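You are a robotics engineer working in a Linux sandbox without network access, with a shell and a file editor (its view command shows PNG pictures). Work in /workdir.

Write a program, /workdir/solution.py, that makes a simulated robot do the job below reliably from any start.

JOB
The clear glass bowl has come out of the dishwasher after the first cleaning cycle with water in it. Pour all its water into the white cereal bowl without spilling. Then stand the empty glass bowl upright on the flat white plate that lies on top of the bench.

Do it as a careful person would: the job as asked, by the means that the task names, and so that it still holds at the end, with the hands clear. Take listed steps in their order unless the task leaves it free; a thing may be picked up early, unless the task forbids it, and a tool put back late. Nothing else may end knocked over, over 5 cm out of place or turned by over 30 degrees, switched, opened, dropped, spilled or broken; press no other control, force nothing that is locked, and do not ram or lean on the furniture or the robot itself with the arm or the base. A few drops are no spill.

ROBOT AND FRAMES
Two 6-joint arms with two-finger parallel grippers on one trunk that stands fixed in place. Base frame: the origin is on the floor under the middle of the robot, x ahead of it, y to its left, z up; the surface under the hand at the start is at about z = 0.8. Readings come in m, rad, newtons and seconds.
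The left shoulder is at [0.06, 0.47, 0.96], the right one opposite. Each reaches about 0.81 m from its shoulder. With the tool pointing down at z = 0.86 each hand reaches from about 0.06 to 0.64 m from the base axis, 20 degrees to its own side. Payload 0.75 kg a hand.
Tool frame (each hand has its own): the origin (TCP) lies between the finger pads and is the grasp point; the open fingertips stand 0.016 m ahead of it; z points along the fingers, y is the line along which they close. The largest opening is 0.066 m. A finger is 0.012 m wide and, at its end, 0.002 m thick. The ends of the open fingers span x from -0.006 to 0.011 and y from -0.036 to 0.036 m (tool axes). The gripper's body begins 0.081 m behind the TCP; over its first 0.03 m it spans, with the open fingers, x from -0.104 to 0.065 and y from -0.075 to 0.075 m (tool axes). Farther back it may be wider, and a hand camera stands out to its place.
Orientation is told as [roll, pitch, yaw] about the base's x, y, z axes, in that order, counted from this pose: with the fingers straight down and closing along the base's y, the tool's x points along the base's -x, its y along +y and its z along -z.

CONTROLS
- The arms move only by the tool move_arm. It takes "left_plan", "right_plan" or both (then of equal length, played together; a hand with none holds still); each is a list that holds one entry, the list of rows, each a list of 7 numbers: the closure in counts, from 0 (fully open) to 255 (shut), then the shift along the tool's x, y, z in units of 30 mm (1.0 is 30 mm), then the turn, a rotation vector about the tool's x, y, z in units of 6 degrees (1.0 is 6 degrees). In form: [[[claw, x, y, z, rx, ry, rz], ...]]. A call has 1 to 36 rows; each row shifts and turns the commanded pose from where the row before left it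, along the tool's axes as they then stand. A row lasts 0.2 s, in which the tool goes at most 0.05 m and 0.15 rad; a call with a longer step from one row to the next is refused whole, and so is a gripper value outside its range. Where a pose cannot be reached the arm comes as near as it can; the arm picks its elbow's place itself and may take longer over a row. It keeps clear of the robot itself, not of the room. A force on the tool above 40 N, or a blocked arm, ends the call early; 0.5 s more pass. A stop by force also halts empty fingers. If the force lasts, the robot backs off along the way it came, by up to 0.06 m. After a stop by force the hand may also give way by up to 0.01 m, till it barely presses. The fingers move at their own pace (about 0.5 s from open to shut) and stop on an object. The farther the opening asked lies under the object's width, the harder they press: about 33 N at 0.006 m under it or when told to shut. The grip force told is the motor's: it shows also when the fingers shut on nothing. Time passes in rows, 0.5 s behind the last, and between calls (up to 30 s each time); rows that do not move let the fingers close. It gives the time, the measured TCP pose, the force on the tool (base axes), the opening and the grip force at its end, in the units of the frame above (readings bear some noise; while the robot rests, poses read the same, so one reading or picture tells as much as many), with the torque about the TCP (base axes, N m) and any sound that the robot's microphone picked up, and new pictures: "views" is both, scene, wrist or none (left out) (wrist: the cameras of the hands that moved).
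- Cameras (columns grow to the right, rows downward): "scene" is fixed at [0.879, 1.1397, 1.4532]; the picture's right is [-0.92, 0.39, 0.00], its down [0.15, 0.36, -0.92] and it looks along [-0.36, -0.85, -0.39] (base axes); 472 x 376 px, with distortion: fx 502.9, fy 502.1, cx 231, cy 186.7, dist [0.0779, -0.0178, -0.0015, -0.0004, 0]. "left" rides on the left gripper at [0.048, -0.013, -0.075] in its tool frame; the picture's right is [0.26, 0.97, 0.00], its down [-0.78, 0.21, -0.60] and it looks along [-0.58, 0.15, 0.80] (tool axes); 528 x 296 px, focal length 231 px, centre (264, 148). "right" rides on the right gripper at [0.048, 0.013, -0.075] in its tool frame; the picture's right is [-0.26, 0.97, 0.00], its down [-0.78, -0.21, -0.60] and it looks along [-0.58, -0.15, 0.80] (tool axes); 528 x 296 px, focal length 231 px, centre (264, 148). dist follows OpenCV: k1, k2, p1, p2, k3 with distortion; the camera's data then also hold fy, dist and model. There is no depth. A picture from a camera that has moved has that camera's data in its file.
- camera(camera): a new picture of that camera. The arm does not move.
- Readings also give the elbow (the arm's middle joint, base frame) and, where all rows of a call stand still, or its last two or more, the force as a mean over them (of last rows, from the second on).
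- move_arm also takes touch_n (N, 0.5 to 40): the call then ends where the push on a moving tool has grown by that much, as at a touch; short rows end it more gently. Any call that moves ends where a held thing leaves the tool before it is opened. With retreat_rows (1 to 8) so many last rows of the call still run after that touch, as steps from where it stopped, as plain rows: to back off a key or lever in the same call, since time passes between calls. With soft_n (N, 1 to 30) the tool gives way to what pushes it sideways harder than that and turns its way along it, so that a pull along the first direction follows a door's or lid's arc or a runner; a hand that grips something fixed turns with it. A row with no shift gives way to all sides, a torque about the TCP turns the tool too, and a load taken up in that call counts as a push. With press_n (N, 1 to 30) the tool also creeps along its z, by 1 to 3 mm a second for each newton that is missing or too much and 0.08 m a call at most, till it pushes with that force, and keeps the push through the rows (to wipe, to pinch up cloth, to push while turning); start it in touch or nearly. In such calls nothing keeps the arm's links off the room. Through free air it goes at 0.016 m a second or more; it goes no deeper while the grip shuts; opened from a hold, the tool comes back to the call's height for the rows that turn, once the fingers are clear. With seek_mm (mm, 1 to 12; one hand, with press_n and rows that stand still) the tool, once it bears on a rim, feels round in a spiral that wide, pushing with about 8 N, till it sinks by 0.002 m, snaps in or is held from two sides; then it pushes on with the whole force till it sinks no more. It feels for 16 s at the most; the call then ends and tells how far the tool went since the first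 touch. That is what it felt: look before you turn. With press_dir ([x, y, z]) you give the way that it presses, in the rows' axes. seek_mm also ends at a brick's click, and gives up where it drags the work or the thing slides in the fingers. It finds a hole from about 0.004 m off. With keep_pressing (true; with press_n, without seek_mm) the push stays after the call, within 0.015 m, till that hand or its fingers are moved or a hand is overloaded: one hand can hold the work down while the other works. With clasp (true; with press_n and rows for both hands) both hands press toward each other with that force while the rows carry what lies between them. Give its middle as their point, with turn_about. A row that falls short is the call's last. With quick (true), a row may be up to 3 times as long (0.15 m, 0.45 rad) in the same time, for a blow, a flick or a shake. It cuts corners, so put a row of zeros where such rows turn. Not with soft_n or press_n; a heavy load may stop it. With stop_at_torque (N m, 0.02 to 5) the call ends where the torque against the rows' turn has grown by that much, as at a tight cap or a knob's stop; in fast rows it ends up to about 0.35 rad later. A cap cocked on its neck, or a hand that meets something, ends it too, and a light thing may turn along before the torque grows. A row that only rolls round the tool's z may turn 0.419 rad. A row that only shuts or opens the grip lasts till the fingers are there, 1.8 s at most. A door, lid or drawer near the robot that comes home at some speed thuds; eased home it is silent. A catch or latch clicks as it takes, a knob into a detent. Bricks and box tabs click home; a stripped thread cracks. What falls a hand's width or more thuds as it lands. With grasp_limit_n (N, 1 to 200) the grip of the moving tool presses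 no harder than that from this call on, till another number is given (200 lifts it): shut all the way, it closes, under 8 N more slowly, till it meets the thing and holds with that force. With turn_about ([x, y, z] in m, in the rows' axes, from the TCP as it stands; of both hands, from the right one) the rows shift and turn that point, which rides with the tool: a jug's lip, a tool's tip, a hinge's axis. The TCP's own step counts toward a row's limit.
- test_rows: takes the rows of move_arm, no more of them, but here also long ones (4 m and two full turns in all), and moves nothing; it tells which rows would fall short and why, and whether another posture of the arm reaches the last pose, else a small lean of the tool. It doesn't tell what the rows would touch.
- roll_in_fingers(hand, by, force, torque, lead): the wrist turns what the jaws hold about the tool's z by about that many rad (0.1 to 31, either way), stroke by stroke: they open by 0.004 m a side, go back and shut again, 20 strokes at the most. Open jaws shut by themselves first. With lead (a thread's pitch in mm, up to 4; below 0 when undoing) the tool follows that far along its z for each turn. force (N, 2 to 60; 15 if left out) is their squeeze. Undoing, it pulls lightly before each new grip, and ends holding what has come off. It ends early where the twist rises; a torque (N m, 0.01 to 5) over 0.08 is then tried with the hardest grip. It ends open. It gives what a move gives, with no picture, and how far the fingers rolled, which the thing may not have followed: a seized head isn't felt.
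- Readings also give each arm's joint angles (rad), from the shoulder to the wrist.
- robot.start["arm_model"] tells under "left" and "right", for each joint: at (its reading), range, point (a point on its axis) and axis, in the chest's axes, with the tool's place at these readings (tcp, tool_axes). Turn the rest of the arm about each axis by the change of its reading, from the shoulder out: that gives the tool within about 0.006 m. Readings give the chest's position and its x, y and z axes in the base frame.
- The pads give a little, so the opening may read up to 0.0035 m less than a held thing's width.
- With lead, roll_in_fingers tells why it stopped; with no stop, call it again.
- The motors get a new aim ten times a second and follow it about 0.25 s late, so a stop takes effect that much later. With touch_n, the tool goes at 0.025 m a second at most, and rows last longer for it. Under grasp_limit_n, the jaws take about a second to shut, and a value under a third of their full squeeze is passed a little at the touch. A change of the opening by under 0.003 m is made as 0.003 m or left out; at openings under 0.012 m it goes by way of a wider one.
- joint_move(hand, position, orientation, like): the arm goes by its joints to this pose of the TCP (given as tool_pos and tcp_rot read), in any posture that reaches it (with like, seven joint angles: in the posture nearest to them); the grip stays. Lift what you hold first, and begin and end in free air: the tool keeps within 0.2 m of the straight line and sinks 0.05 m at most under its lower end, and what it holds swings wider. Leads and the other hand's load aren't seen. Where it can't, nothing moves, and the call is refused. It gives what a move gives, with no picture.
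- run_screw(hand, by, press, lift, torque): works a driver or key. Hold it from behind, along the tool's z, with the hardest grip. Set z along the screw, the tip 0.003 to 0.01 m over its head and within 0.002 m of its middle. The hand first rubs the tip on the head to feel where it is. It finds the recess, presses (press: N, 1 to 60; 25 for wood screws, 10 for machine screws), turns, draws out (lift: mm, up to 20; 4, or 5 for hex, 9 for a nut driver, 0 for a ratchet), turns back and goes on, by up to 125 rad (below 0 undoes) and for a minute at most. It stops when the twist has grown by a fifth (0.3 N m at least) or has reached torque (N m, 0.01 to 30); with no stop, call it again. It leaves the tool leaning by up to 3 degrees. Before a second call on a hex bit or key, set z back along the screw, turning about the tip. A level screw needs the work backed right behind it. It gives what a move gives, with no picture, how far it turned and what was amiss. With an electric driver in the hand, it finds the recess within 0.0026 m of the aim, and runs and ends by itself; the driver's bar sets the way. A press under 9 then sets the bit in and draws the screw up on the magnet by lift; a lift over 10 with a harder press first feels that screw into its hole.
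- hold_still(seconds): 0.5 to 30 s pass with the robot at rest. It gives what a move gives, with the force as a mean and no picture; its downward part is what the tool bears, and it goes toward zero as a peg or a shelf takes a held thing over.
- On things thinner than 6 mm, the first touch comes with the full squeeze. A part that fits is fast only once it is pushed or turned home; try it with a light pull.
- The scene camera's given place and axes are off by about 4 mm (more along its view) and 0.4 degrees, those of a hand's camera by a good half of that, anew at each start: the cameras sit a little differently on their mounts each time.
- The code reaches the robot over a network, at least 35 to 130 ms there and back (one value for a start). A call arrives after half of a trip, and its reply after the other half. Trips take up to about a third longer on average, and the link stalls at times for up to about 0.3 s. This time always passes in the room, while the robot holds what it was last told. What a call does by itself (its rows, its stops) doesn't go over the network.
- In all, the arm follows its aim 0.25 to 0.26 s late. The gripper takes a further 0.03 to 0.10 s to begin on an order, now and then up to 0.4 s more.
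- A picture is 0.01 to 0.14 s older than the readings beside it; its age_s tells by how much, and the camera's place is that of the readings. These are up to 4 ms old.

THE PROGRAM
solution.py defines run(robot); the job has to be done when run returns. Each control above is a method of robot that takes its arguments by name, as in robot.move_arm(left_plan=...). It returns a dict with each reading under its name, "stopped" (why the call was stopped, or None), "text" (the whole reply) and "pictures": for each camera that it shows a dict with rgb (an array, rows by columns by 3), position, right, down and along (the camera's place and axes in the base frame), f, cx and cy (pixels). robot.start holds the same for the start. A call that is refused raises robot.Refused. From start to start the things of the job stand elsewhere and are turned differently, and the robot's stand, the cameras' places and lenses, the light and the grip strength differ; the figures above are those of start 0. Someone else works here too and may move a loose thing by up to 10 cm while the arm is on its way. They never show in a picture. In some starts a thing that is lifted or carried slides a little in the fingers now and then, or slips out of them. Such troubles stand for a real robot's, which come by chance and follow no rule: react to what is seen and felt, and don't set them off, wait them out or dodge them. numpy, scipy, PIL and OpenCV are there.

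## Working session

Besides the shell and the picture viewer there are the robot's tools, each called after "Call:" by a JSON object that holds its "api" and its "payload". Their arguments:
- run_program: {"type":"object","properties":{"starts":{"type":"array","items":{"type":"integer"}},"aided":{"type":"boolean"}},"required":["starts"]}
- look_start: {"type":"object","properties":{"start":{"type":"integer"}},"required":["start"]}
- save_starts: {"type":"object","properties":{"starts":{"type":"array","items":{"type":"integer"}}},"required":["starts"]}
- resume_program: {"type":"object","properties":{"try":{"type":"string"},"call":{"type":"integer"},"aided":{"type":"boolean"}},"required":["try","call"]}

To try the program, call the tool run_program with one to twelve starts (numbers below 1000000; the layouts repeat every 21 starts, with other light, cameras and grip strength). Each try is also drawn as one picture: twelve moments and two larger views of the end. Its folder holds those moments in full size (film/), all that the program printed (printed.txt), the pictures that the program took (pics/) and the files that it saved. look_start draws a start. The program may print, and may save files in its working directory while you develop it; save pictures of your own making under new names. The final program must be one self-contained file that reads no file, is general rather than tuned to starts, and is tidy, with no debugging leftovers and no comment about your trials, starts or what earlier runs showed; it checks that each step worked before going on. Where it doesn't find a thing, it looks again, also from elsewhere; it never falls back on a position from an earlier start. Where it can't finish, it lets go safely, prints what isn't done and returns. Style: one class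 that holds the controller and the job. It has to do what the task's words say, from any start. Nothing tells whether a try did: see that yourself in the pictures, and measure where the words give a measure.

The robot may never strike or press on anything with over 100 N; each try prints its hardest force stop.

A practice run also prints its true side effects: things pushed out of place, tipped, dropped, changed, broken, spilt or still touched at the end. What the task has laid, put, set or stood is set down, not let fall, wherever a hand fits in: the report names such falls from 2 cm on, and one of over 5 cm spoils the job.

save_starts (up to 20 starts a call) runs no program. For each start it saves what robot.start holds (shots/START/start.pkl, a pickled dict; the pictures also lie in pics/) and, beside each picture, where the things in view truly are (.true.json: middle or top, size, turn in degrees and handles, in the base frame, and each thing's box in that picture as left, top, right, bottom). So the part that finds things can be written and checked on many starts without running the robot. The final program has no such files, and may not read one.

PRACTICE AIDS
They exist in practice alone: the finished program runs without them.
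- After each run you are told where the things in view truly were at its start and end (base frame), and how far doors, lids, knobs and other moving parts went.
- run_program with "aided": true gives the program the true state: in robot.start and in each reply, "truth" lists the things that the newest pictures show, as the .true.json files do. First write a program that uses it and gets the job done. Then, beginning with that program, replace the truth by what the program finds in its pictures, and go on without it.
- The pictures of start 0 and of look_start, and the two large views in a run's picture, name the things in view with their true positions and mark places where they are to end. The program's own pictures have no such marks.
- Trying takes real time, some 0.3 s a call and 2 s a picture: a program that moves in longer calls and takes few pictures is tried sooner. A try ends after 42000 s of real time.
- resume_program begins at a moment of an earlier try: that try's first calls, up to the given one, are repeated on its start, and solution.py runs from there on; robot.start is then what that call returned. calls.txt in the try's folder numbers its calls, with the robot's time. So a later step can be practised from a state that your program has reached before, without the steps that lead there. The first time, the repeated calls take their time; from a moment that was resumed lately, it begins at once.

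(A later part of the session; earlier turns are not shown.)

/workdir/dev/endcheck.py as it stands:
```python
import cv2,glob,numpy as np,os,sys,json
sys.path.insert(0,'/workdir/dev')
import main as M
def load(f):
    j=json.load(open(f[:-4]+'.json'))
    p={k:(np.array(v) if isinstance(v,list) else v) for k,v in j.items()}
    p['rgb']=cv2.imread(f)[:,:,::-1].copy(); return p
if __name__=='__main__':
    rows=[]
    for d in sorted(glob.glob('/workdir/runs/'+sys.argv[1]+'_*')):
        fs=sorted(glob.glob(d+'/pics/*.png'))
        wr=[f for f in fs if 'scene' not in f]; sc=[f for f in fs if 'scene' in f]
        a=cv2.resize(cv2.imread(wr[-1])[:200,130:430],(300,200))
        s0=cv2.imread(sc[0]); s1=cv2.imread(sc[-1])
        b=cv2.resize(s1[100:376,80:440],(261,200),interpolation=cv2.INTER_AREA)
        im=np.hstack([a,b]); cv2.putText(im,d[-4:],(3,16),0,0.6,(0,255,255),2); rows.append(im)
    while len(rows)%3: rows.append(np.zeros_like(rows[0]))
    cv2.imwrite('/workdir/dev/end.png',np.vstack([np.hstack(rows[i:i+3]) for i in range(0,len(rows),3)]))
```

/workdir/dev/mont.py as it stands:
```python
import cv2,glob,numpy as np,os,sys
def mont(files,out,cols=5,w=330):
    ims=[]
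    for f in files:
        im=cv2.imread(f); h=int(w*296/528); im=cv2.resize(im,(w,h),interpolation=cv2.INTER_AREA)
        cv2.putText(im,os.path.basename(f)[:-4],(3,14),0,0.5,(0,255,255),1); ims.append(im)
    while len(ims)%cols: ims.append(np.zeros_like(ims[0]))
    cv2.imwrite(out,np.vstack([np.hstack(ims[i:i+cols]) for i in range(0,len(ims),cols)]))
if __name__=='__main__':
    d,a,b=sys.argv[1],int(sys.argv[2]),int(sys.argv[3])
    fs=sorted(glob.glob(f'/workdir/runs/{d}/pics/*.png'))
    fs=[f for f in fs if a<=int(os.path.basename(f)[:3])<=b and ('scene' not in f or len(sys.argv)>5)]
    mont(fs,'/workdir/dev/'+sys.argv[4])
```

Call:
{"api": "run_program", "payload": {"starts": [5253,5254,5255,5256,5257,5258,5259,5260,5261,5262,5263,5264]}}

```text
start 5253: the program ran to its end; ended at 91 s after 45 calls; force stops 0; side effects: none; picture: runs/044_start5253/film.png
truly, at the start (base frame, m): glass bowl middle [0.48, 0.085, 0.84], turned -90.0 degrees; used cereal bowl middle [0.444, 0.328, 0.834], turned 97.0 degrees; side plate middle [0.493, -0.17, 0.81], turned 109.0 degrees
truly, at the end (base frame, m): glass bowl middle [0.495, -0.176, 0.846], turned 174.0 degrees; used cereal bowl middle [0.444, 0.328, 0.834], turned 97.0 degrees; side plate middle [0.493, -0.17, 0.81], turned 109.0 degrees; used mug middle [0.4, -0.518, 0.847], turned -90.0 degrees
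truly, parts that move: left bench drawer slides from 0 (shut) to 420 (open) mm: 0 at the start, 0 to 0 on the way, 0 at the end; right bench drawer slides from 0 (shut) to 420 (open) mm: 0 at the start, 0 to 0 on the way, 0 at the end; kitchen scale tare button slides from 0 (shut) to 2 (open) mm: -0 at the start, -0 to -0 on the way, -0 at the end

start 5254: the program ran to its end; ended at 108 s after 47 calls; force stops 0; side effects: none; picture: runs/044_start5254/film.png
truly, at the start (base frame, m): glass bowl middle [0.305, -0.104, 0.84], turned -164.0 degrees; used cereal bowl middle [0.399, 0.121, 0.834], turned -96.0 degrees; side plate middle [0.365, -0.358, 0.81], turned -57.0 degrees
truly, at the end (base frame, m): glass bowl middle [0.37, -0.364, 0.846], turned 66.0 degrees; used cereal bowl middle [0.399, 0.121, 0.834], turned -96.0 degrees; side plate middle [0.365, -0.358, 0.81], turned -57.0 degrees; used mug middle [0.35, -0.568, 0.847], turned -90.0 degrees
truly, parts that move: right bench drawer slides from 0 (shut) to 420 (open) mm: 0 at the start, 0 to 0 on the way, 0 at the end; kitchen scale tare button slides from 0 (shut) to 2 (open) mm: -0 at the start, -0 to -0 on the way, -0 at the end

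start 5255: the program ran to its end; ended at 96 s after 45 calls; force stops 0; side effects: none; picture: runs/044_start5255/film.png
truly, at the start (base frame, m): glass bowl middle [0.467, -0.023, 0.84], turned 180.0 degrees; used cereal bowl middle [0.373, 0.294, 0.834], turned -143.0 degrees; side plate middle [0.427, -0.266, 0.81], turned 19.0 degrees
truly, at the end (base frame, m): glass bowl middle [0.422, -0.283, 0.846], turned 83.0 degrees; used cereal bowl middle [0.373, 0.294, 0.834], turned -143.0 degrees; side plate middle [0.427, -0.266, 0.81], turned 19.0 degrees; used mug middle [0.35, -0.518, 0.847], turned -90.0 degrees
truly, parts that move: kitchen scale tare button slides from 0 (shut) to 2 (open) mm: -0 at the start, -0 to -0 on the way, -0 at the end

start 5256: the program ran to its end; ended at 98 s after 45 calls; force stops 0; side effects: none; picture: runs/044_start5256/film.png
truly, at the start (base frame, m): glass bowl middle [0.43, -0.017, 0.84], turned 76.0 degrees; used cereal bowl middle [0.463, 0.199, 0.834], turned 28.0 degrees; side plate middle [0.482, -0.268, 0.81], turned -158.0 degrees
truly, at the end (base frame, m): glass bowl middle [0.479, -0.28, 0.846], turned -38.0 degrees; used cereal bowl middle [0.463, 0.199, 0.834], turned 28.0 degrees; side plate middle [0.482, -0.268, 0.81], turned -158.0 degrees; used mug middle [0.45, -0.518, 0.847], turned -90.0 degrees
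truly, parts that move: left bench drawer slides from 0 (shut) to 420 (open) mm: 0 at the start, 0 to 0 on the way, 0 at the end; right bench drawer slides from 0 (shut) to 420 (open) mm: 0 at the start, 0 to 0 on the way, 0 at the end; kitchen scale tare button slides from 0 (shut) to 2 (open) mm: -0 at the start, -0 to -0 on the way, -0 at the end

start 5257: the program ran to its end; ended at 94 s after 45 calls; force stops 0; side effects: none; picture: runs/044_start5257/film.png
truly, at the start (base frame, m): glass bowl middle [0.566, 0.076, 0.84], turned 95.0 degrees; used cereal bowl middle [0.444, 0.294, 0.834], turned -100.0 degrees; side plate middle [0.473, -0.204, 0.81], turned -81.0 degrees
truly, at the end (base frame, m): glass bowl middle [0.496, -0.198, 0.846], turned 53.0 degrees; used cereal bowl middle [0.444, 0.294, 0.834], turned -100.0 degrees; side plate middle [0.473, -0.204, 0.81], turned -81.0 degrees; used mug middle [0.45, -0.518, 0.847], turned -90.0 degrees
truly, parts that move: left bench drawer slides from 0 (shut) to 420 (open) mm: 0 at the start, 0 to 0 on the way, 0 at the end; right bench drawer slides from 0 (shut) to 420 (open) mm: 0 at the start, 0 to 0 on the way, 0 at the end

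start 5258: the program ran to its end; ended at 91 s after 44 calls; force stops 0; side effects: none; picture: runs/044_start5258/film.png
truly, at the start (base frame, m): glass bowl middle [0.446, 0.052, 0.84], turned 141.0 degrees; used cereal bowl middle [0.432, 0.318, 0.834], turned 126.0 degrees; side plate middle [0.451, -0.278, 0.81], turned -156.0 degrees
truly, at the end (base frame, m): glass bowl middle [0.452, -0.289, 0.846], turned 21.0 degrees; used cereal bowl middle [0.432, 0.318, 0.834], turned 126.0 degrees; side plate middle [0.451, -0.278, 0.81], turned -156.0 degrees; used mug middle [0.4, -0.518, 0.847], turned -90.0 degrees
truly, parts that move: left bench drawer slides from 0 (shut) to 420 (open) mm: 0 at the start, 0 to 0 on the way, 0 at the end; right bench drawer slides from 0 (shut) to 420 (open) mm: 0 at the start, 0 to 0 on the way, 0 at the end

start 5259: the program ran to its end; ended at 88 s after 42 calls; force stops 0; side effects: none; picture: runs/044_start5259/film.png
truly, at the start (base frame, m): glass bowl middle [0.43, 0.031, 0.84], turned -90.0 degrees; used cereal bowl middle [0.459, 0.235, 0.834], turned -137.0 degrees; side plate middle [0.405, -0.268, 0.81], turned -180.0 degrees; used mug middle [0.35, -0.468, 0.847], turned -90.0 degrees
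truly, at the end (base frame, m): glass bowl middle [0.403, -0.269, 0.846], turned 153.0 degrees; used cereal bowl middle [0.459, 0.235, 0.834], turned -137.0 degrees; side plate middle [0.405, -0.268, 0.81], turned -180.0 degrees; used mug middle [0.35, -0.468, 0.847], turned -90.0 degrees
truly, parts that move: kitchen scale tare button slides from 0 (shut) to 2 (open) mm: -0 at the start, -0 to -0 on the way, -0 at the end

start 5260: the program ran to its end; ended at 109 s after 51 calls; force stops 0; side effects: none; picture: runs/044_start5260/film.png
truly, at the start (base frame, m): glass bowl middle [0.333, -0.092, 0.84], turned -90.0 degrees; used cereal bowl middle [0.37, 0.148, 0.834], turned -124.0 degrees; side plate middle [0.457, -0.321, 0.81], turned 165.0 degrees
truly, at the end (base frame, m): glass bowl middle [0.456, -0.341, 0.846], turned 180.0 degrees; used cereal bowl middle [0.37, 0.148, 0.834], turned -124.0 degrees; side plate middle [0.457, -0.321, 0.81], turned 165.0 degrees; used mug middle [0.35, -0.568, 0.847], turned -90.0 degrees
truly, parts that move: right bench drawer slides from 0 (shut) to 420 (open) mm: 0 at the start, 0 to 0 on the way, 0 at the end; kitchen scale tare button slides from 0 (shut) to 2 (open) mm: -0 at the start, -0 to -0 on the way, -0 at the end

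start 5261: the program ran to its end; ended at 99 s after 48 calls; force stops 2, the hardest at 40 N; side effects: none; picture: runs/044_start5261/film.png
truly, at the start (base frame, m): glass bowl middle [0.579, 0.0, 0.84], turned -90.0 degrees; used cereal bowl middle [0.489, 0.191, 0.834], turned 2.0 degrees; side plate middle [0.527, -0.243, 0.81], turned 88.0 degrees
truly, at the end (base frame, m): glass bowl middle [0.523, -0.254, 0.846], turned -158.0 degrees; used cereal bowl middle [0.489, 0.191, 0.834], turned 2.0 degrees; side plate middle [0.527, -0.243, 0.81], turned 88.0 degrees; used mug middle [0.4, -0.468, 0.847], turned -90.0 degrees
truly, parts that move: kitchen scale tare button slides from 0 (shut) to 2 (open) mm: -0 at the start, -0 to -0 on the way, -0 at the end; right bench drawer slides from 0 (shut) to 420 (open) mm: 0 at the start, 0 to 0 on the way, 0 at the end

start 5262: the program ran to its end; ended at 100 s after 47 calls; force stops 0; side effects: none; picture: runs/044_start5262/film.png
truly, at the start (base frame, m): glass bowl middle [0.342, -0.05, 0.84], turned -90.0 degrees; used cereal bowl middle [0.401, 0.143, 0.834], turned -73.0 degrees; side plate middle [0.478, -0.288, 0.81], turned 80.0 degrees; used mug middle [0.35, -0.518, 0.847], turned -90.0 degrees
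truly, at the end (base frame, m): glass bowl middle [0.463, -0.291, 0.846], turned 161.0 degrees; used cereal bowl middle [0.401, 0.143, 0.834], turned -73.0 degrees; side plate middle [0.478, -0.288, 0.81], turned 80.0 degrees; used mug middle [0.35, -0.518, 0.847], turned -90.0 degrees
truly, parts that move: right bench drawer slides from 0 (shut) to 420 (open) mm: 0 at the start, 0 to 0 on the way, 0 at the end; kitchen scale tare button slides from 0 (shut) to 2 (open) mm: -0 at the start, -0 to -0 on the way, -0 at the end

start 5263: the program ran to its end; ended at 98 s after 46 calls; force stops 0; side effects: none; picture: runs/044_start5263/film.png
truly, at the start (base frame, m): glass bowl middle [0.486, 0.07, 0.84], turned 157.0 degrees; used cereal bowl middle [0.466, 0.298, 0.834], turned 174.0 degrees; side plate middle [0.429, -0.297, 0.81], turned -143.0 degrees
truly, at the end (base frame, m): glass bowl middle [0.424, -0.286, 0.846], turned -8.0 degrees; used cereal bowl middle [0.466, 0.298, 0.834], turned 174.0 degrees; side plate middle [0.429, -0.297, 0.81], turned -143.0 degrees; used mug middle [0.4, -0.518, 0.847], turned -90.0 degrees
truly, parts that move: left bench drawer slides from 0 (shut) to 420 (open) mm: 0 at the start, 0 to 0 on the way, 0 at the end; right bench drawer slides from 0 (shut) to 420 (open) mm: 0 at the start, 0 to 0 on the way, 0 at the end

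start 5264: the program ran to its end; ended at 93 s after 42 calls; force stops 0; side effects: none; picture: runs/044_start5264/film.png
truly, at the start (base frame, m): glass bowl middle [0.53, 0.134, 0.84], turned -90.0 degrees; used cereal bowl middle [0.443, 0.384, 0.834], turned -5.0 degrees; side plate middle [0.533, -0.148, 0.81], turned -9.0 degrees; used mug middle [0.45, -0.518, 0.847], turned -90.0 degrees
truly, at the end (base frame, m): glass bowl middle [0.531, -0.154, 0.846], turned 163.0 degrees; used cereal bowl middle [0.443, 0.384, 0.834], turned -5.0 degrees; side plate middle [0.533, -0.148, 0.81], turned -9.0 degrees; used mug middle [0.45, -0.518, 0.847], turned -90.0 degrees
truly, parts that move: left bench drawer slides from 0 (shut) to 420 (open) mm: 0 at the start, 0 to 0 on the way, 0 at the end; right bench drawer slides from 0 (shut) to 420 (open) mm: 0 at the start, 0 to 0 on the way, 0 at the end
```

```bash
cd /workdir && python3 dev/endcheck.py 044 && wc -c runs/044_*/printed.txt && cat runs/044_*/printed.txt
```

```text
0 runs/044_start5253/printed.txt
0 runs/044_start5254/printed.txt
0 runs/044_start5255/printed.txt
0 runs/044_start5256/printed.txt
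0 runs/044_start5257/printed.txt
0 runs/044_start5258/printed.txt
0 runs/044_start5259/printed.txt
0 runs/044_start5260/printed.txt
0 runs/044_start5261/printed.txt
0 runs/044_start5262/printed.txt
0 runs/044_start5263/printed.txt
0 runs/044_start5264/printed.txt
0 total
```

View /workdir/dev/end.png

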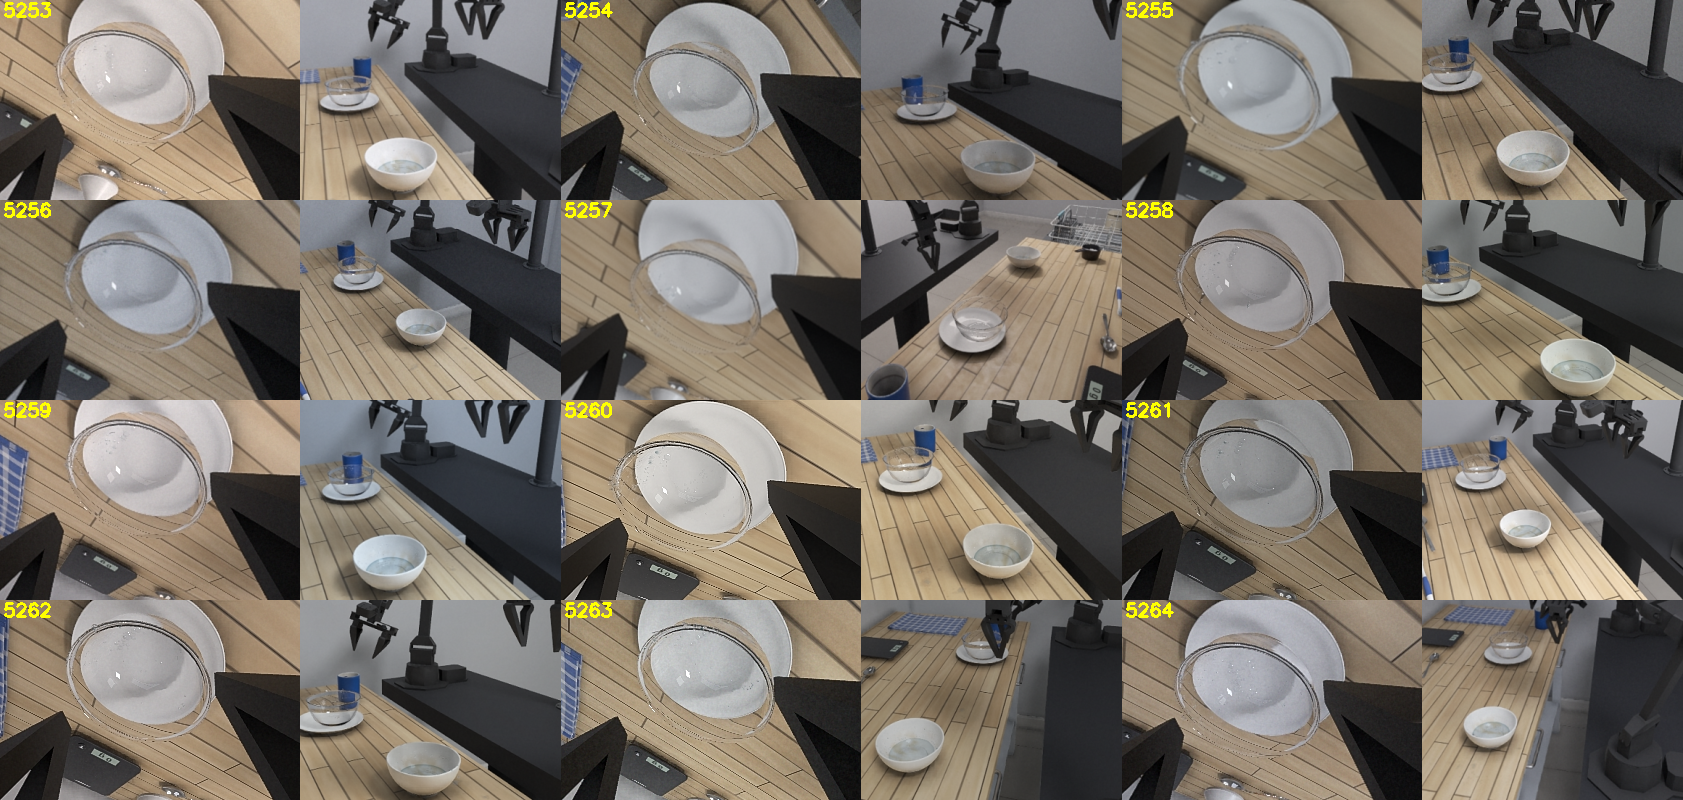

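Call:
{"api": "run_program", "payload": {"starts": [5265,5266,5267,5268,5269,5270,5271,5272,5273]}}

```text
start 5265: the program ran to its end; ended at 90 s after 43 calls; force stops 0; side effects: none; picture: runs/045_start5265/film.png
truly, at the start (base frame, m): glass bowl middle [0.387, 0.106, 0.84], turned -35.0 degrees; used cereal bowl middle [0.368, 0.337, 0.834], turned -8.0 degrees; side plate middle [0.42, -0.248, 0.81], turned -155.0 degrees
truly, at the end (base frame, m): glass bowl middle [0.421, -0.25, 0.846], turned -143.0 degrees; used cereal bowl middle [0.368, 0.337, 0.834], turned -8.0 degrees; side plate middle [0.42, -0.248, 0.81], turned -155.0 degrees; used mug middle [0.35, -0.568, 0.847], turned -90.0 degrees
truly, parts that move: left bench drawer slides from 0 (shut) to 420 (open) mm: 0 at the start, 0 to 0 on the way, 0 at the end; right bench drawer slides from 0 (shut) to 420 (open) mm: 0 at the start, 0 to 0 on the way, 0 at the end; kitchen scale tare button slides from 0 (shut) to 2 (open) mm: -0 at the start, -0 to -0 on the way, -0 at the end

start 5266: the program ran to its end; ended at 95 s after 45 calls; force stops 0; side effects: none; picture: runs/045_start5266/film.png
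truly, at the start (base frame, m): glass bowl middle [0.479, 0.038, 0.84], turned -177.0 degrees; used cereal bowl middle [0.482, 0.239, 0.834], turned 60.0 degrees; side plate middle [0.505, -0.2, 0.81], turned 114.0 degrees
truly, at the end (base frame, m): glass bowl middle [0.504, -0.198, 0.846], turned 88.0 degrees; used cereal bowl middle [0.482, 0.239, 0.834], turned 60.0 degrees; side plate middle [0.505, -0.2, 0.81], turned 114.0 degrees; used mug middle [0.4, -0.518, 0.847], turned -90.0 degrees
truly, parts that move: right bench drawer slides from 0 (shut) to 420 (open) mm: 0 at the start, 0 to 0 on the way, 0 at the end; kitchen scale tare button slides from 0 (shut) to 2 (open) mm: -0 at the start, -0 to -0 on the way, -0 at the end

start 5267: the program ran to its end; ended at 97 s after 44 calls; force stops 0; side effects: none; picture: runs/045_start5267/film.png
truly, at the start (base frame, m): glass bowl middle [0.414, 0.006, 0.84], turned 170.0 degrees; used cereal bowl middle [0.347, 0.22, 0.834], turned -53.0 degrees; side plate middle [0.434, -0.305, 0.81], turned 96.0 degrees; used mug middle [0.35, -0.518, 0.847], turned -90.0 degrees
truly, at the end (base frame, m): glass bowl middle [0.431, -0.307, 0.846], turned 17.0 degrees; used cereal bowl middle [0.347, 0.22, 0.834], turned -53.0 degrees; side plate middle [0.434, -0.305, 0.81], turned 96.0 degrees; used mug middle [0.35, -0.518, 0.847], turned -90.0 degrees
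truly, parts that move: right bench drawer slides from 0 (shut) to 420 (open) mm: 0 at the start, 0 to 0 on the way, 0 at the end; kitchen scale tare button slides from 0 (shut) to 2 (open) mm: -0 at the start, -0 to -0 on the way, -0 at the end

start 5268: the program ran to its end; ended at 101 s after 45 calls; force stops 0; side effects: none; picture: runs/045_start5268/film.png
truly, at the start (base frame, m): glass bowl middle [0.412, -0.026, 0.84], turned 149.0 degrees; used cereal bowl middle [0.391, 0.194, 0.834], turned -70.0 degrees; side plate middle [0.447, -0.346, 0.81], turned -118.0 degrees
truly, at the end (base frame, m): glass bowl middle [0.456, -0.34, 0.846], turned 18.0 degrees; used cereal bowl middle [0.391, 0.194, 0.834], turned -70.0 degrees; side plate middle [0.447, -0.346, 0.81], turned -118.0 degrees; used mug middle [0.4, -0.568, 0.847], turned -90.0 degrees
truly, parts that move: left bench drawer slides from 0 (shut) to 420 (open) mm: 0 at the start, 0 to 0 on the way, 0 at the end; right bench drawer slides from 0 (shut) to 420 (open) mm: 0 at the start, 0 to 0 on the way, 0 at the end; kitchen scale tare button slides from 0 (shut) to 2 (open) mm: -0 at the start, -0 to -0 on the way, -0 at the end

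start 5269: the program ran to its end; ended at 133 s after 63 calls; force stops 0; side effects: none; picture: runs/045_start5269/film.png
truly, at the start (base frame, m): glass bowl middle [0.323, -0.024, 0.84], turned -146.0 degrees; used cereal bowl middle [0.425, 0.214, 0.834], turned 41.0 degrees; side plate middle [0.367, -0.339, 0.81], turned 93.0 degrees; used mug middle [0.35, -0.518, 0.847], turned -90.0 degrees
truly, at the end (base frame, m): glass bowl middle [0.378, -0.364, 0.846], turned 39.0 degrees; used cereal bowl middle [0.425, 0.214, 0.834], turned 41.0 degrees; side plate middle [0.367, -0.339, 0.81], turned 93.0 degrees; used mug middle [0.35, -0.518, 0.847], turned -90.0 degrees
truly, parts that move: right bench drawer slides from 0 (shut) to 420 (open) mm: 0 at the start, 0 to 0 on the way, 0 at the end; kitchen scale tare button slides from 0 (shut) to 2 (open) mm: -0 at the start, -0 to -0 on the way, -0 at the end

start 5270: the program ran to its end; ended at 164 s after 75 calls; force stops 1, the hardest at 40 N; side effects: none; picture: runs/045_start5270/film.png
truly, at the start (base frame, m): glass bowl middle [0.43, -0.177, 0.84], turned -90.0 degrees; used cereal bowl middle [0.316, 0.045, 0.834], turned -105.0 degrees; side plate middle [0.462, -0.384, 0.81], turned -4.0 degrees; used mug middle [0.35, -0.568, 0.847], turned -90.0 degrees; measuring cup middle [0.574, 0.457, 0.828], turned -125.0 degrees
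truly, at the end (base frame, m): glass bowl middle [0.462, -0.396, 0.846], turned 133.0 degrees; used cereal bowl middle [0.316, 0.045, 0.834], turned -105.0 degrees; side plate middle [0.462, -0.384, 0.81], turned -4.0 degrees; used mug middle [0.35, -0.568, 0.847], turned -90.0 degrees
truly, parts that move: left bench drawer slides from 0 (shut) to 420 (open) mm: 0 at the start, 0 to 0 on the way, 0 at the end; right bench drawer slides from 0 (shut) to 420 (open) mm: 0 at the start, 0 to 0 on the way, 0 at the end; kitchen scale tare button slides from 0 (shut) to 2 (open) mm: -0 at the start, -0 to -0 on the way, -0 at the end

start 5271: the program ran to its end; ended at 92 s after 43 calls; force stops 0; side effects: none; picture: runs/045_start5271/film.png
truly, at the start (base frame, m): glass bowl middle [0.366, 0.075, 0.84], turned 41.0 degrees; used cereal bowl middle [0.498, 0.305, 0.834], turned -93.0 degrees; side plate middle [0.507, -0.241, 0.81], turned -47.0 degrees
truly, at the end (base frame, m): glass bowl middle [0.503, -0.243, 0.846], turned -85.0 degrees; used cereal bowl middle [0.498, 0.305, 0.834], turned -93.0 degrees; side plate middle [0.507, -0.241, 0.81], turned -47.0 degrees; used mug middle [0.4, -0.468, 0.847], turned -90.0 degrees
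truly, parts that move: right bench drawer slides from 0 (shut) to 420 (open) mm: 0 at the start, 0 to 0 on the way, 0 at the end; kitchen scale tare button slides from 0 (shut) to 2 (open) mm: -0 at the start, -0 to -0 on the way, -0 at the end

start 5272: the program ran to its end; ended at 102 s after 44 calls; force stops 0; side effects: none; picture: runs/045_start5272/film.png
truly, at the start (base frame, m): glass bowl middle [0.372, -0.08, 0.84], turned 175.0 degrees; used cereal bowl middle [0.351, 0.141, 0.834], turned 162.0 degrees; side plate middle [0.394, -0.338, 0.81], turned 50.0 degrees; measuring cup middle [0.624, 0.457, 0.828], turned -125.0 degrees; used mug middle [0.4, -0.568, 0.847], turned -90.0 degrees
truly, at the end (base frame, m): glass bowl middle [0.391, -0.329, 0.846], turned 68.0 degrees; used cereal bowl middle [0.351, 0.141, 0.834], turned 162.0 degrees; side plate middle [0.394, -0.338, 0.81], turned 50.0 degrees; used mug middle [0.4, -0.568, 0.847], turned -90.0 degrees
truly, parts that move: left bench drawer slides from 0 (shut) to 420 (open) mm: 0 at the start, 0 to 0 on the way, 0 at the end; right bench drawer slides from 0 (shut) to 420 (open) mm: 0 at the start, 0 to 0 on the way, 0 at the end

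start 5273: the program ran to its end; ended at 89 s after 43 calls; force stops 0; side effects: none; picture: runs/045_start5273/film.png
truly, at the start (base frame, m): glass bowl middle [0.368, 0.112, 0.84], turned 35.0 degrees; used cereal bowl middle [0.335, 0.342, 0.834], turned -108.0 degrees; side plate middle [0.434, -0.139, 0.81], turned -108.0 degrees
truly, at the end (base frame, m): glass bowl middle [0.414, -0.129, 0.846], turned -72.0 degrees; used cereal bowl middle [0.335, 0.342, 0.834], turned -108.0 degrees; side plate middle [0.434, -0.139, 0.81], turned -107.0 degrees; used mug middle [0.35, -0.518, 0.847], turned -90.0 degrees
truly, parts that move: right bench drawer slides from 0 (shut) to 420 (open) mm: 0 at the start, 0 to 0 on the way, 0 at the end
```

```bash
cd /workdir && python3 dev/endcheck.py 045 && cat runs/045_*/printed.txt; python3 dev/mont.py 045_start5269 10 70 m0.png; python3 dev/mont.py 045_start5270 10 80 m1.png; python3 dev/mont.py 044_start5260 10 70 m2.png; for d in runs/044_* runs/045_*; do echo $d $(ls $d/pics | grep png | grep -v scene | sed 's/.png//; s/^0*//; s/_left/l/; s/_right/r/' | tail -n +7 | tr '\n' ' '); done
```

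```text
runs/044_start5253 10l 12l 13l 14l 18l 19l 21l 22l 26l 28l 33l 35r 38r 40r 41r 45r 47r 48r 50r 55r
runs/044_start5254 10l 12l 13l 14l 18l 19l 21l 22l 26l 28l 33l 36r 38r 40r 41r 42r 44r 45r 46r 50r 51r 52r 57r
runs/044_start5255 10l 12l 13l 15l 18l 19l 21l 22l 26l 28l 33l 36r 38r 40r 41r 45r 47r 48r 50r 55r
runs/044_start5256 10l 12l 13l 14l 18l 19l 21l 22l 26l 28l 33l 36r 38r 40r 41r 45r 47r 48r 50r 55r
runs/044_start5257 10l 12l 13l 14l 17l 19l 21l 22l 23l 27l 29l 34l 36r 39r 40r 42r 44r 47r 48r 49r 54r
runs/044_start5258 10l 12l 13l 14l 18l 19l 21l 22l 26l 28l 33l 35r 38r 40r 41r 43r 46r 47r 48r 53r
runs/044_start5259 10l 12l 13l 14l 18l 19l 20l 21l 25l 27l 32l 34r 37r 39r 40r 42r 44r 45r 50r
runs/044_start5260 10l 12l 13l 15l 17l 18l 19l 23l 25l 26l 28l 29l 33l 35l 36l 41l 44r 46r 48r 49r 52r 54r 55r 57r 62r
runs/044_start5261 10l 12l 13l 15l 17l 20l 21l 22l 23l 24l 25l 29l 31l 36l 39r 41r 43r 44r 48r 50r 51r 53r 58r
runs/044_start5262 10l 12l 13l 14l 18l 21l 22l 23l 24l 28l 30l 35l 38r 40r 42r 43r 47r 49r 50r 52r 57r
runs/044_start5263 10l 12l 13l 14l 17l 19l 21l 22l 23l 27l 29l 34l 37r 39r 41r 42r 43r 45r 46r 48r 50r 51r 56r
runs/044_start5264 10l 12l 13l 14l 17l 18l 20l 21l 25l 27l 32l 34r 37r 39r 40r 44r 45r 46r 51r
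runs/045_start5265 10l 12l 13l 14l 18l 19l 21l 22l 26l 28l 33l 35r 38r 40r 41r 45r 46r 47r 52r
runs/045_start5266 10l 12l 13l 14l 18l 21l 22l 23l 24l 28l 30l 35l 37r 40r 42r 43r 47r 48r 49r 54r
runs/045_start5267 10l 12l 13l 14l 18l 19l 21l 22l 26l 28l 33l 36r 38r 40r 41r 43r 46r 47r 48r 53r
runs/045_start5268 10l 12l 13l 14l 18l 21l 22l 23l 24l 28l 30l 35l 38r 40r 42r 43r 47r 48r 49r 54r
runs/045_start5269 10l 12l 13l 14l 18l 19l 21l 22l 23l 29l 30l 31l 35l 36l 37l 38l 42l 44l 49l 52r 54r 56r 57r 58r 59r 61r 62r 66r 68r 69r 70r 74r
runs/045_start5270 10l 13r 15r 16r 18r 21r 22r 28r 29r 30r 34r 36r 37r 39r 47l 49l 50l 54l 56l 57l 59l 60l 61l 65l 67l 71l 75r 77r 78r 80r 82r 84r 85r 87r 91r
runs/045_start5271 10l 12l 13l 14l 18l 19l 21l 22l 26l 28l 33l 35r 38r 40r 41r 45r 46r 47r 52r
runs/045_start5272 10l 12l 13l 15l 18l 20l 21l 22l 26l 28l 33l 36r 38r 40r 41r 44r 46r 47r 49r 54r
runs/045_start5273 9l 11l 12l 13l 17l 18l 20l 21l 25l 27l 32l 34r 37r 39r 40r 44r 45r 46r 51r
```

View /workdir/dev/end.png

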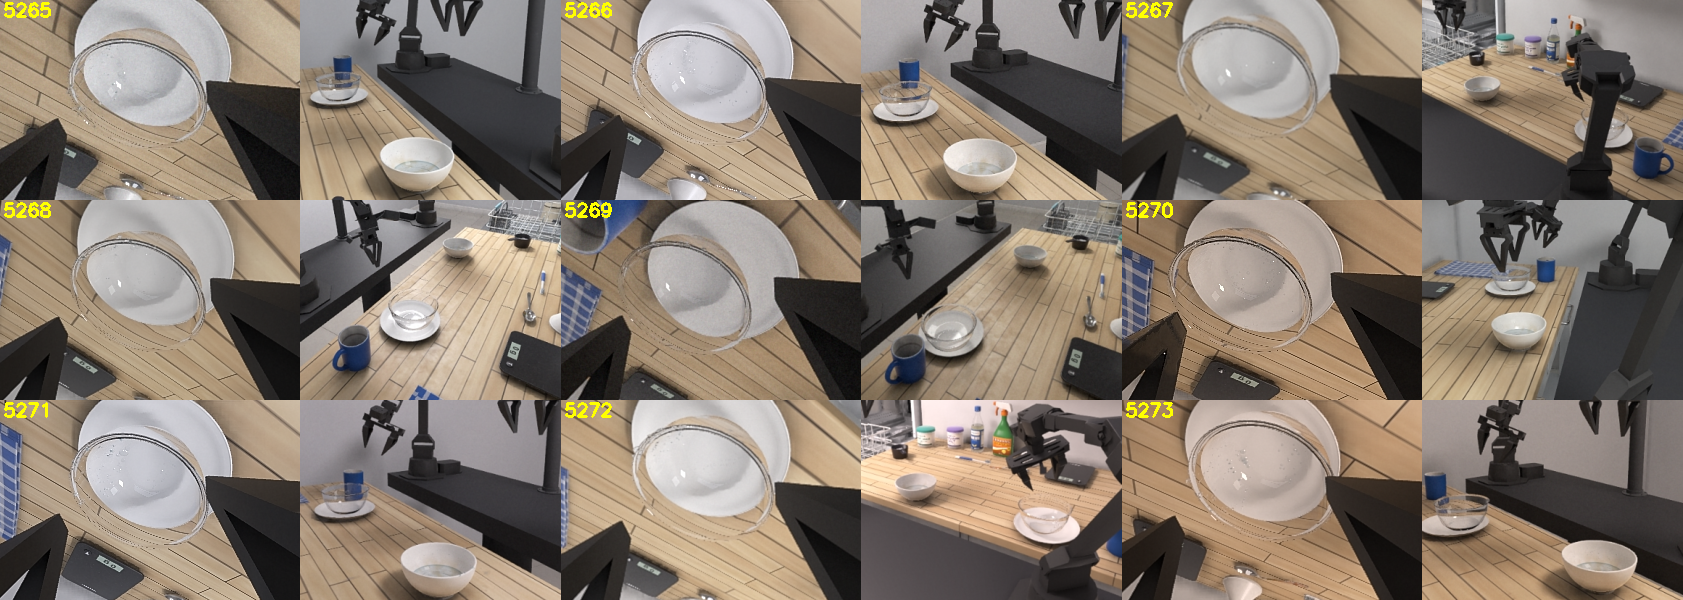

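View /workdir/dev/m0.png

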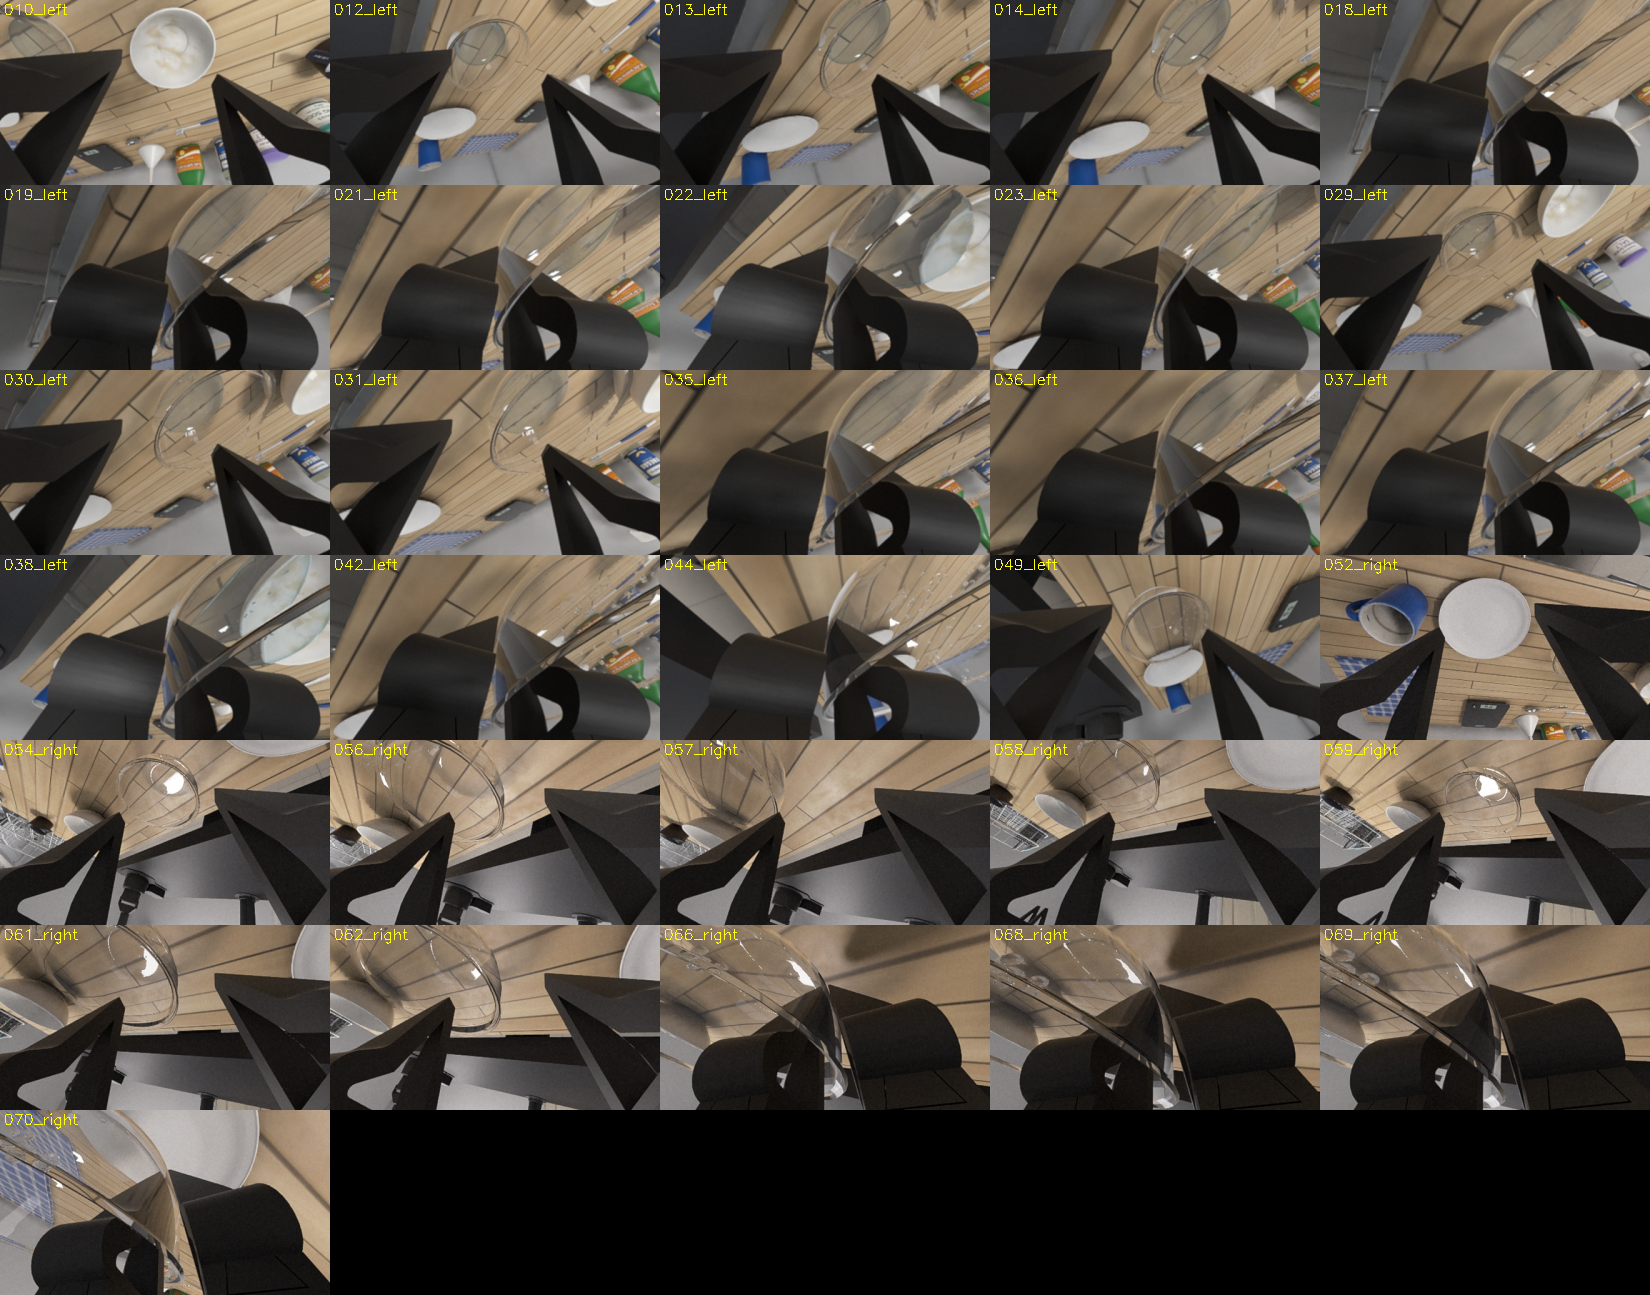

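View /workdir/dev/m1.png

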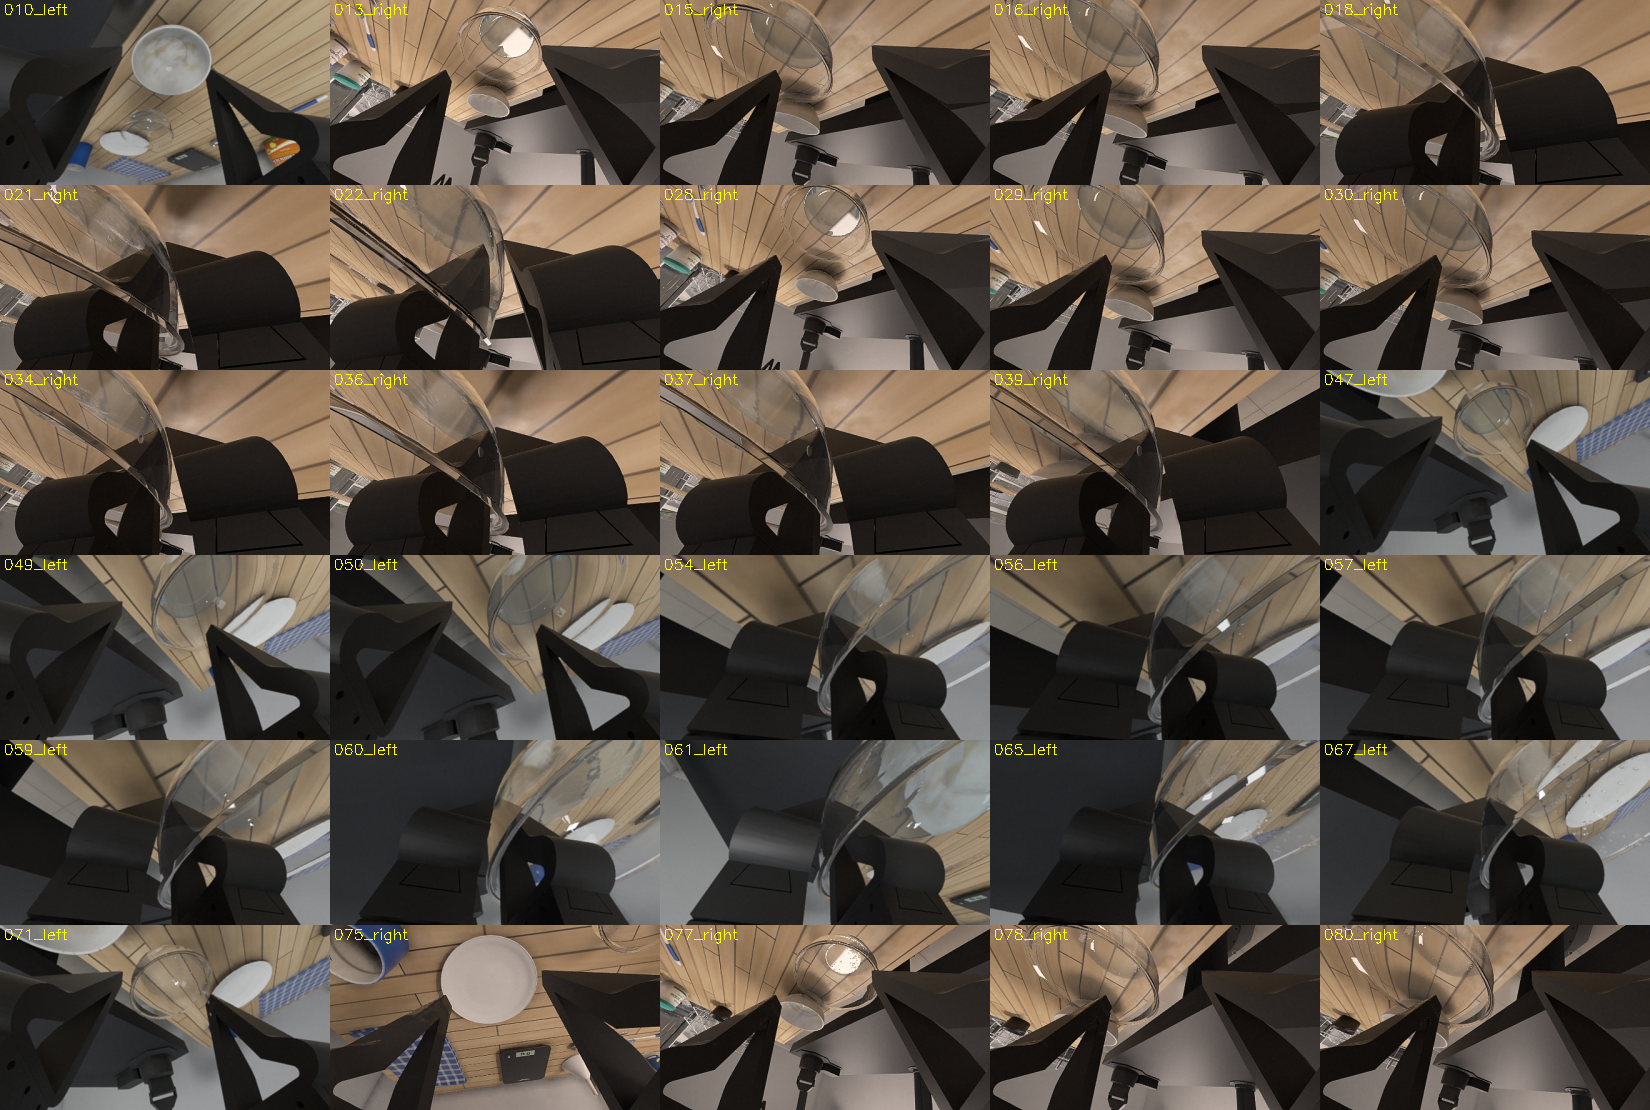

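View /workdir/dev/m2.png

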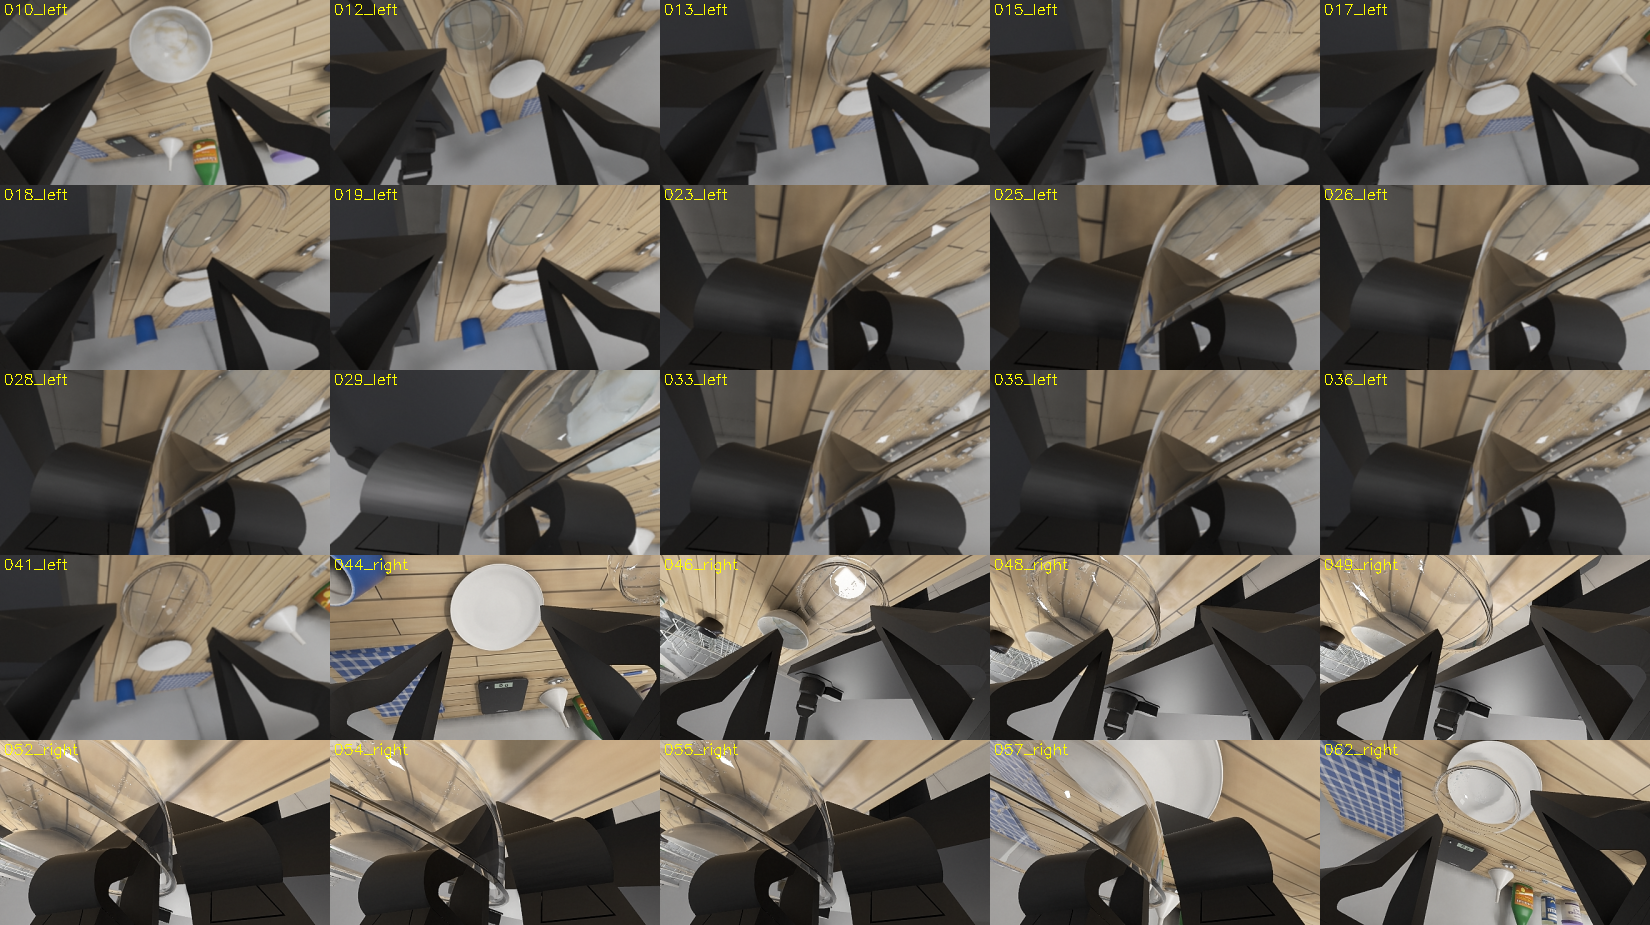

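```bash
cd /workdir && cmp solution.py runs/045_start5273/solution.py && cmp solution.py runs/044_start5253/solution.py && echo "solution.py is the file that was tried" && grep -nE "open\(|truth|pickle|print\(|^class |^def run" solution.py && wc -l solution.py
```

```text
solution.py is the file that was tried
149:class Job:
679:                print("The glass bowl was tilted all the way twice, but it could not be seen to be empty.")
720:            print(f"Not done: {'; '.join(to_do)}. Reason: {trouble}.")
727:def run(robot):
728 solution.py
```

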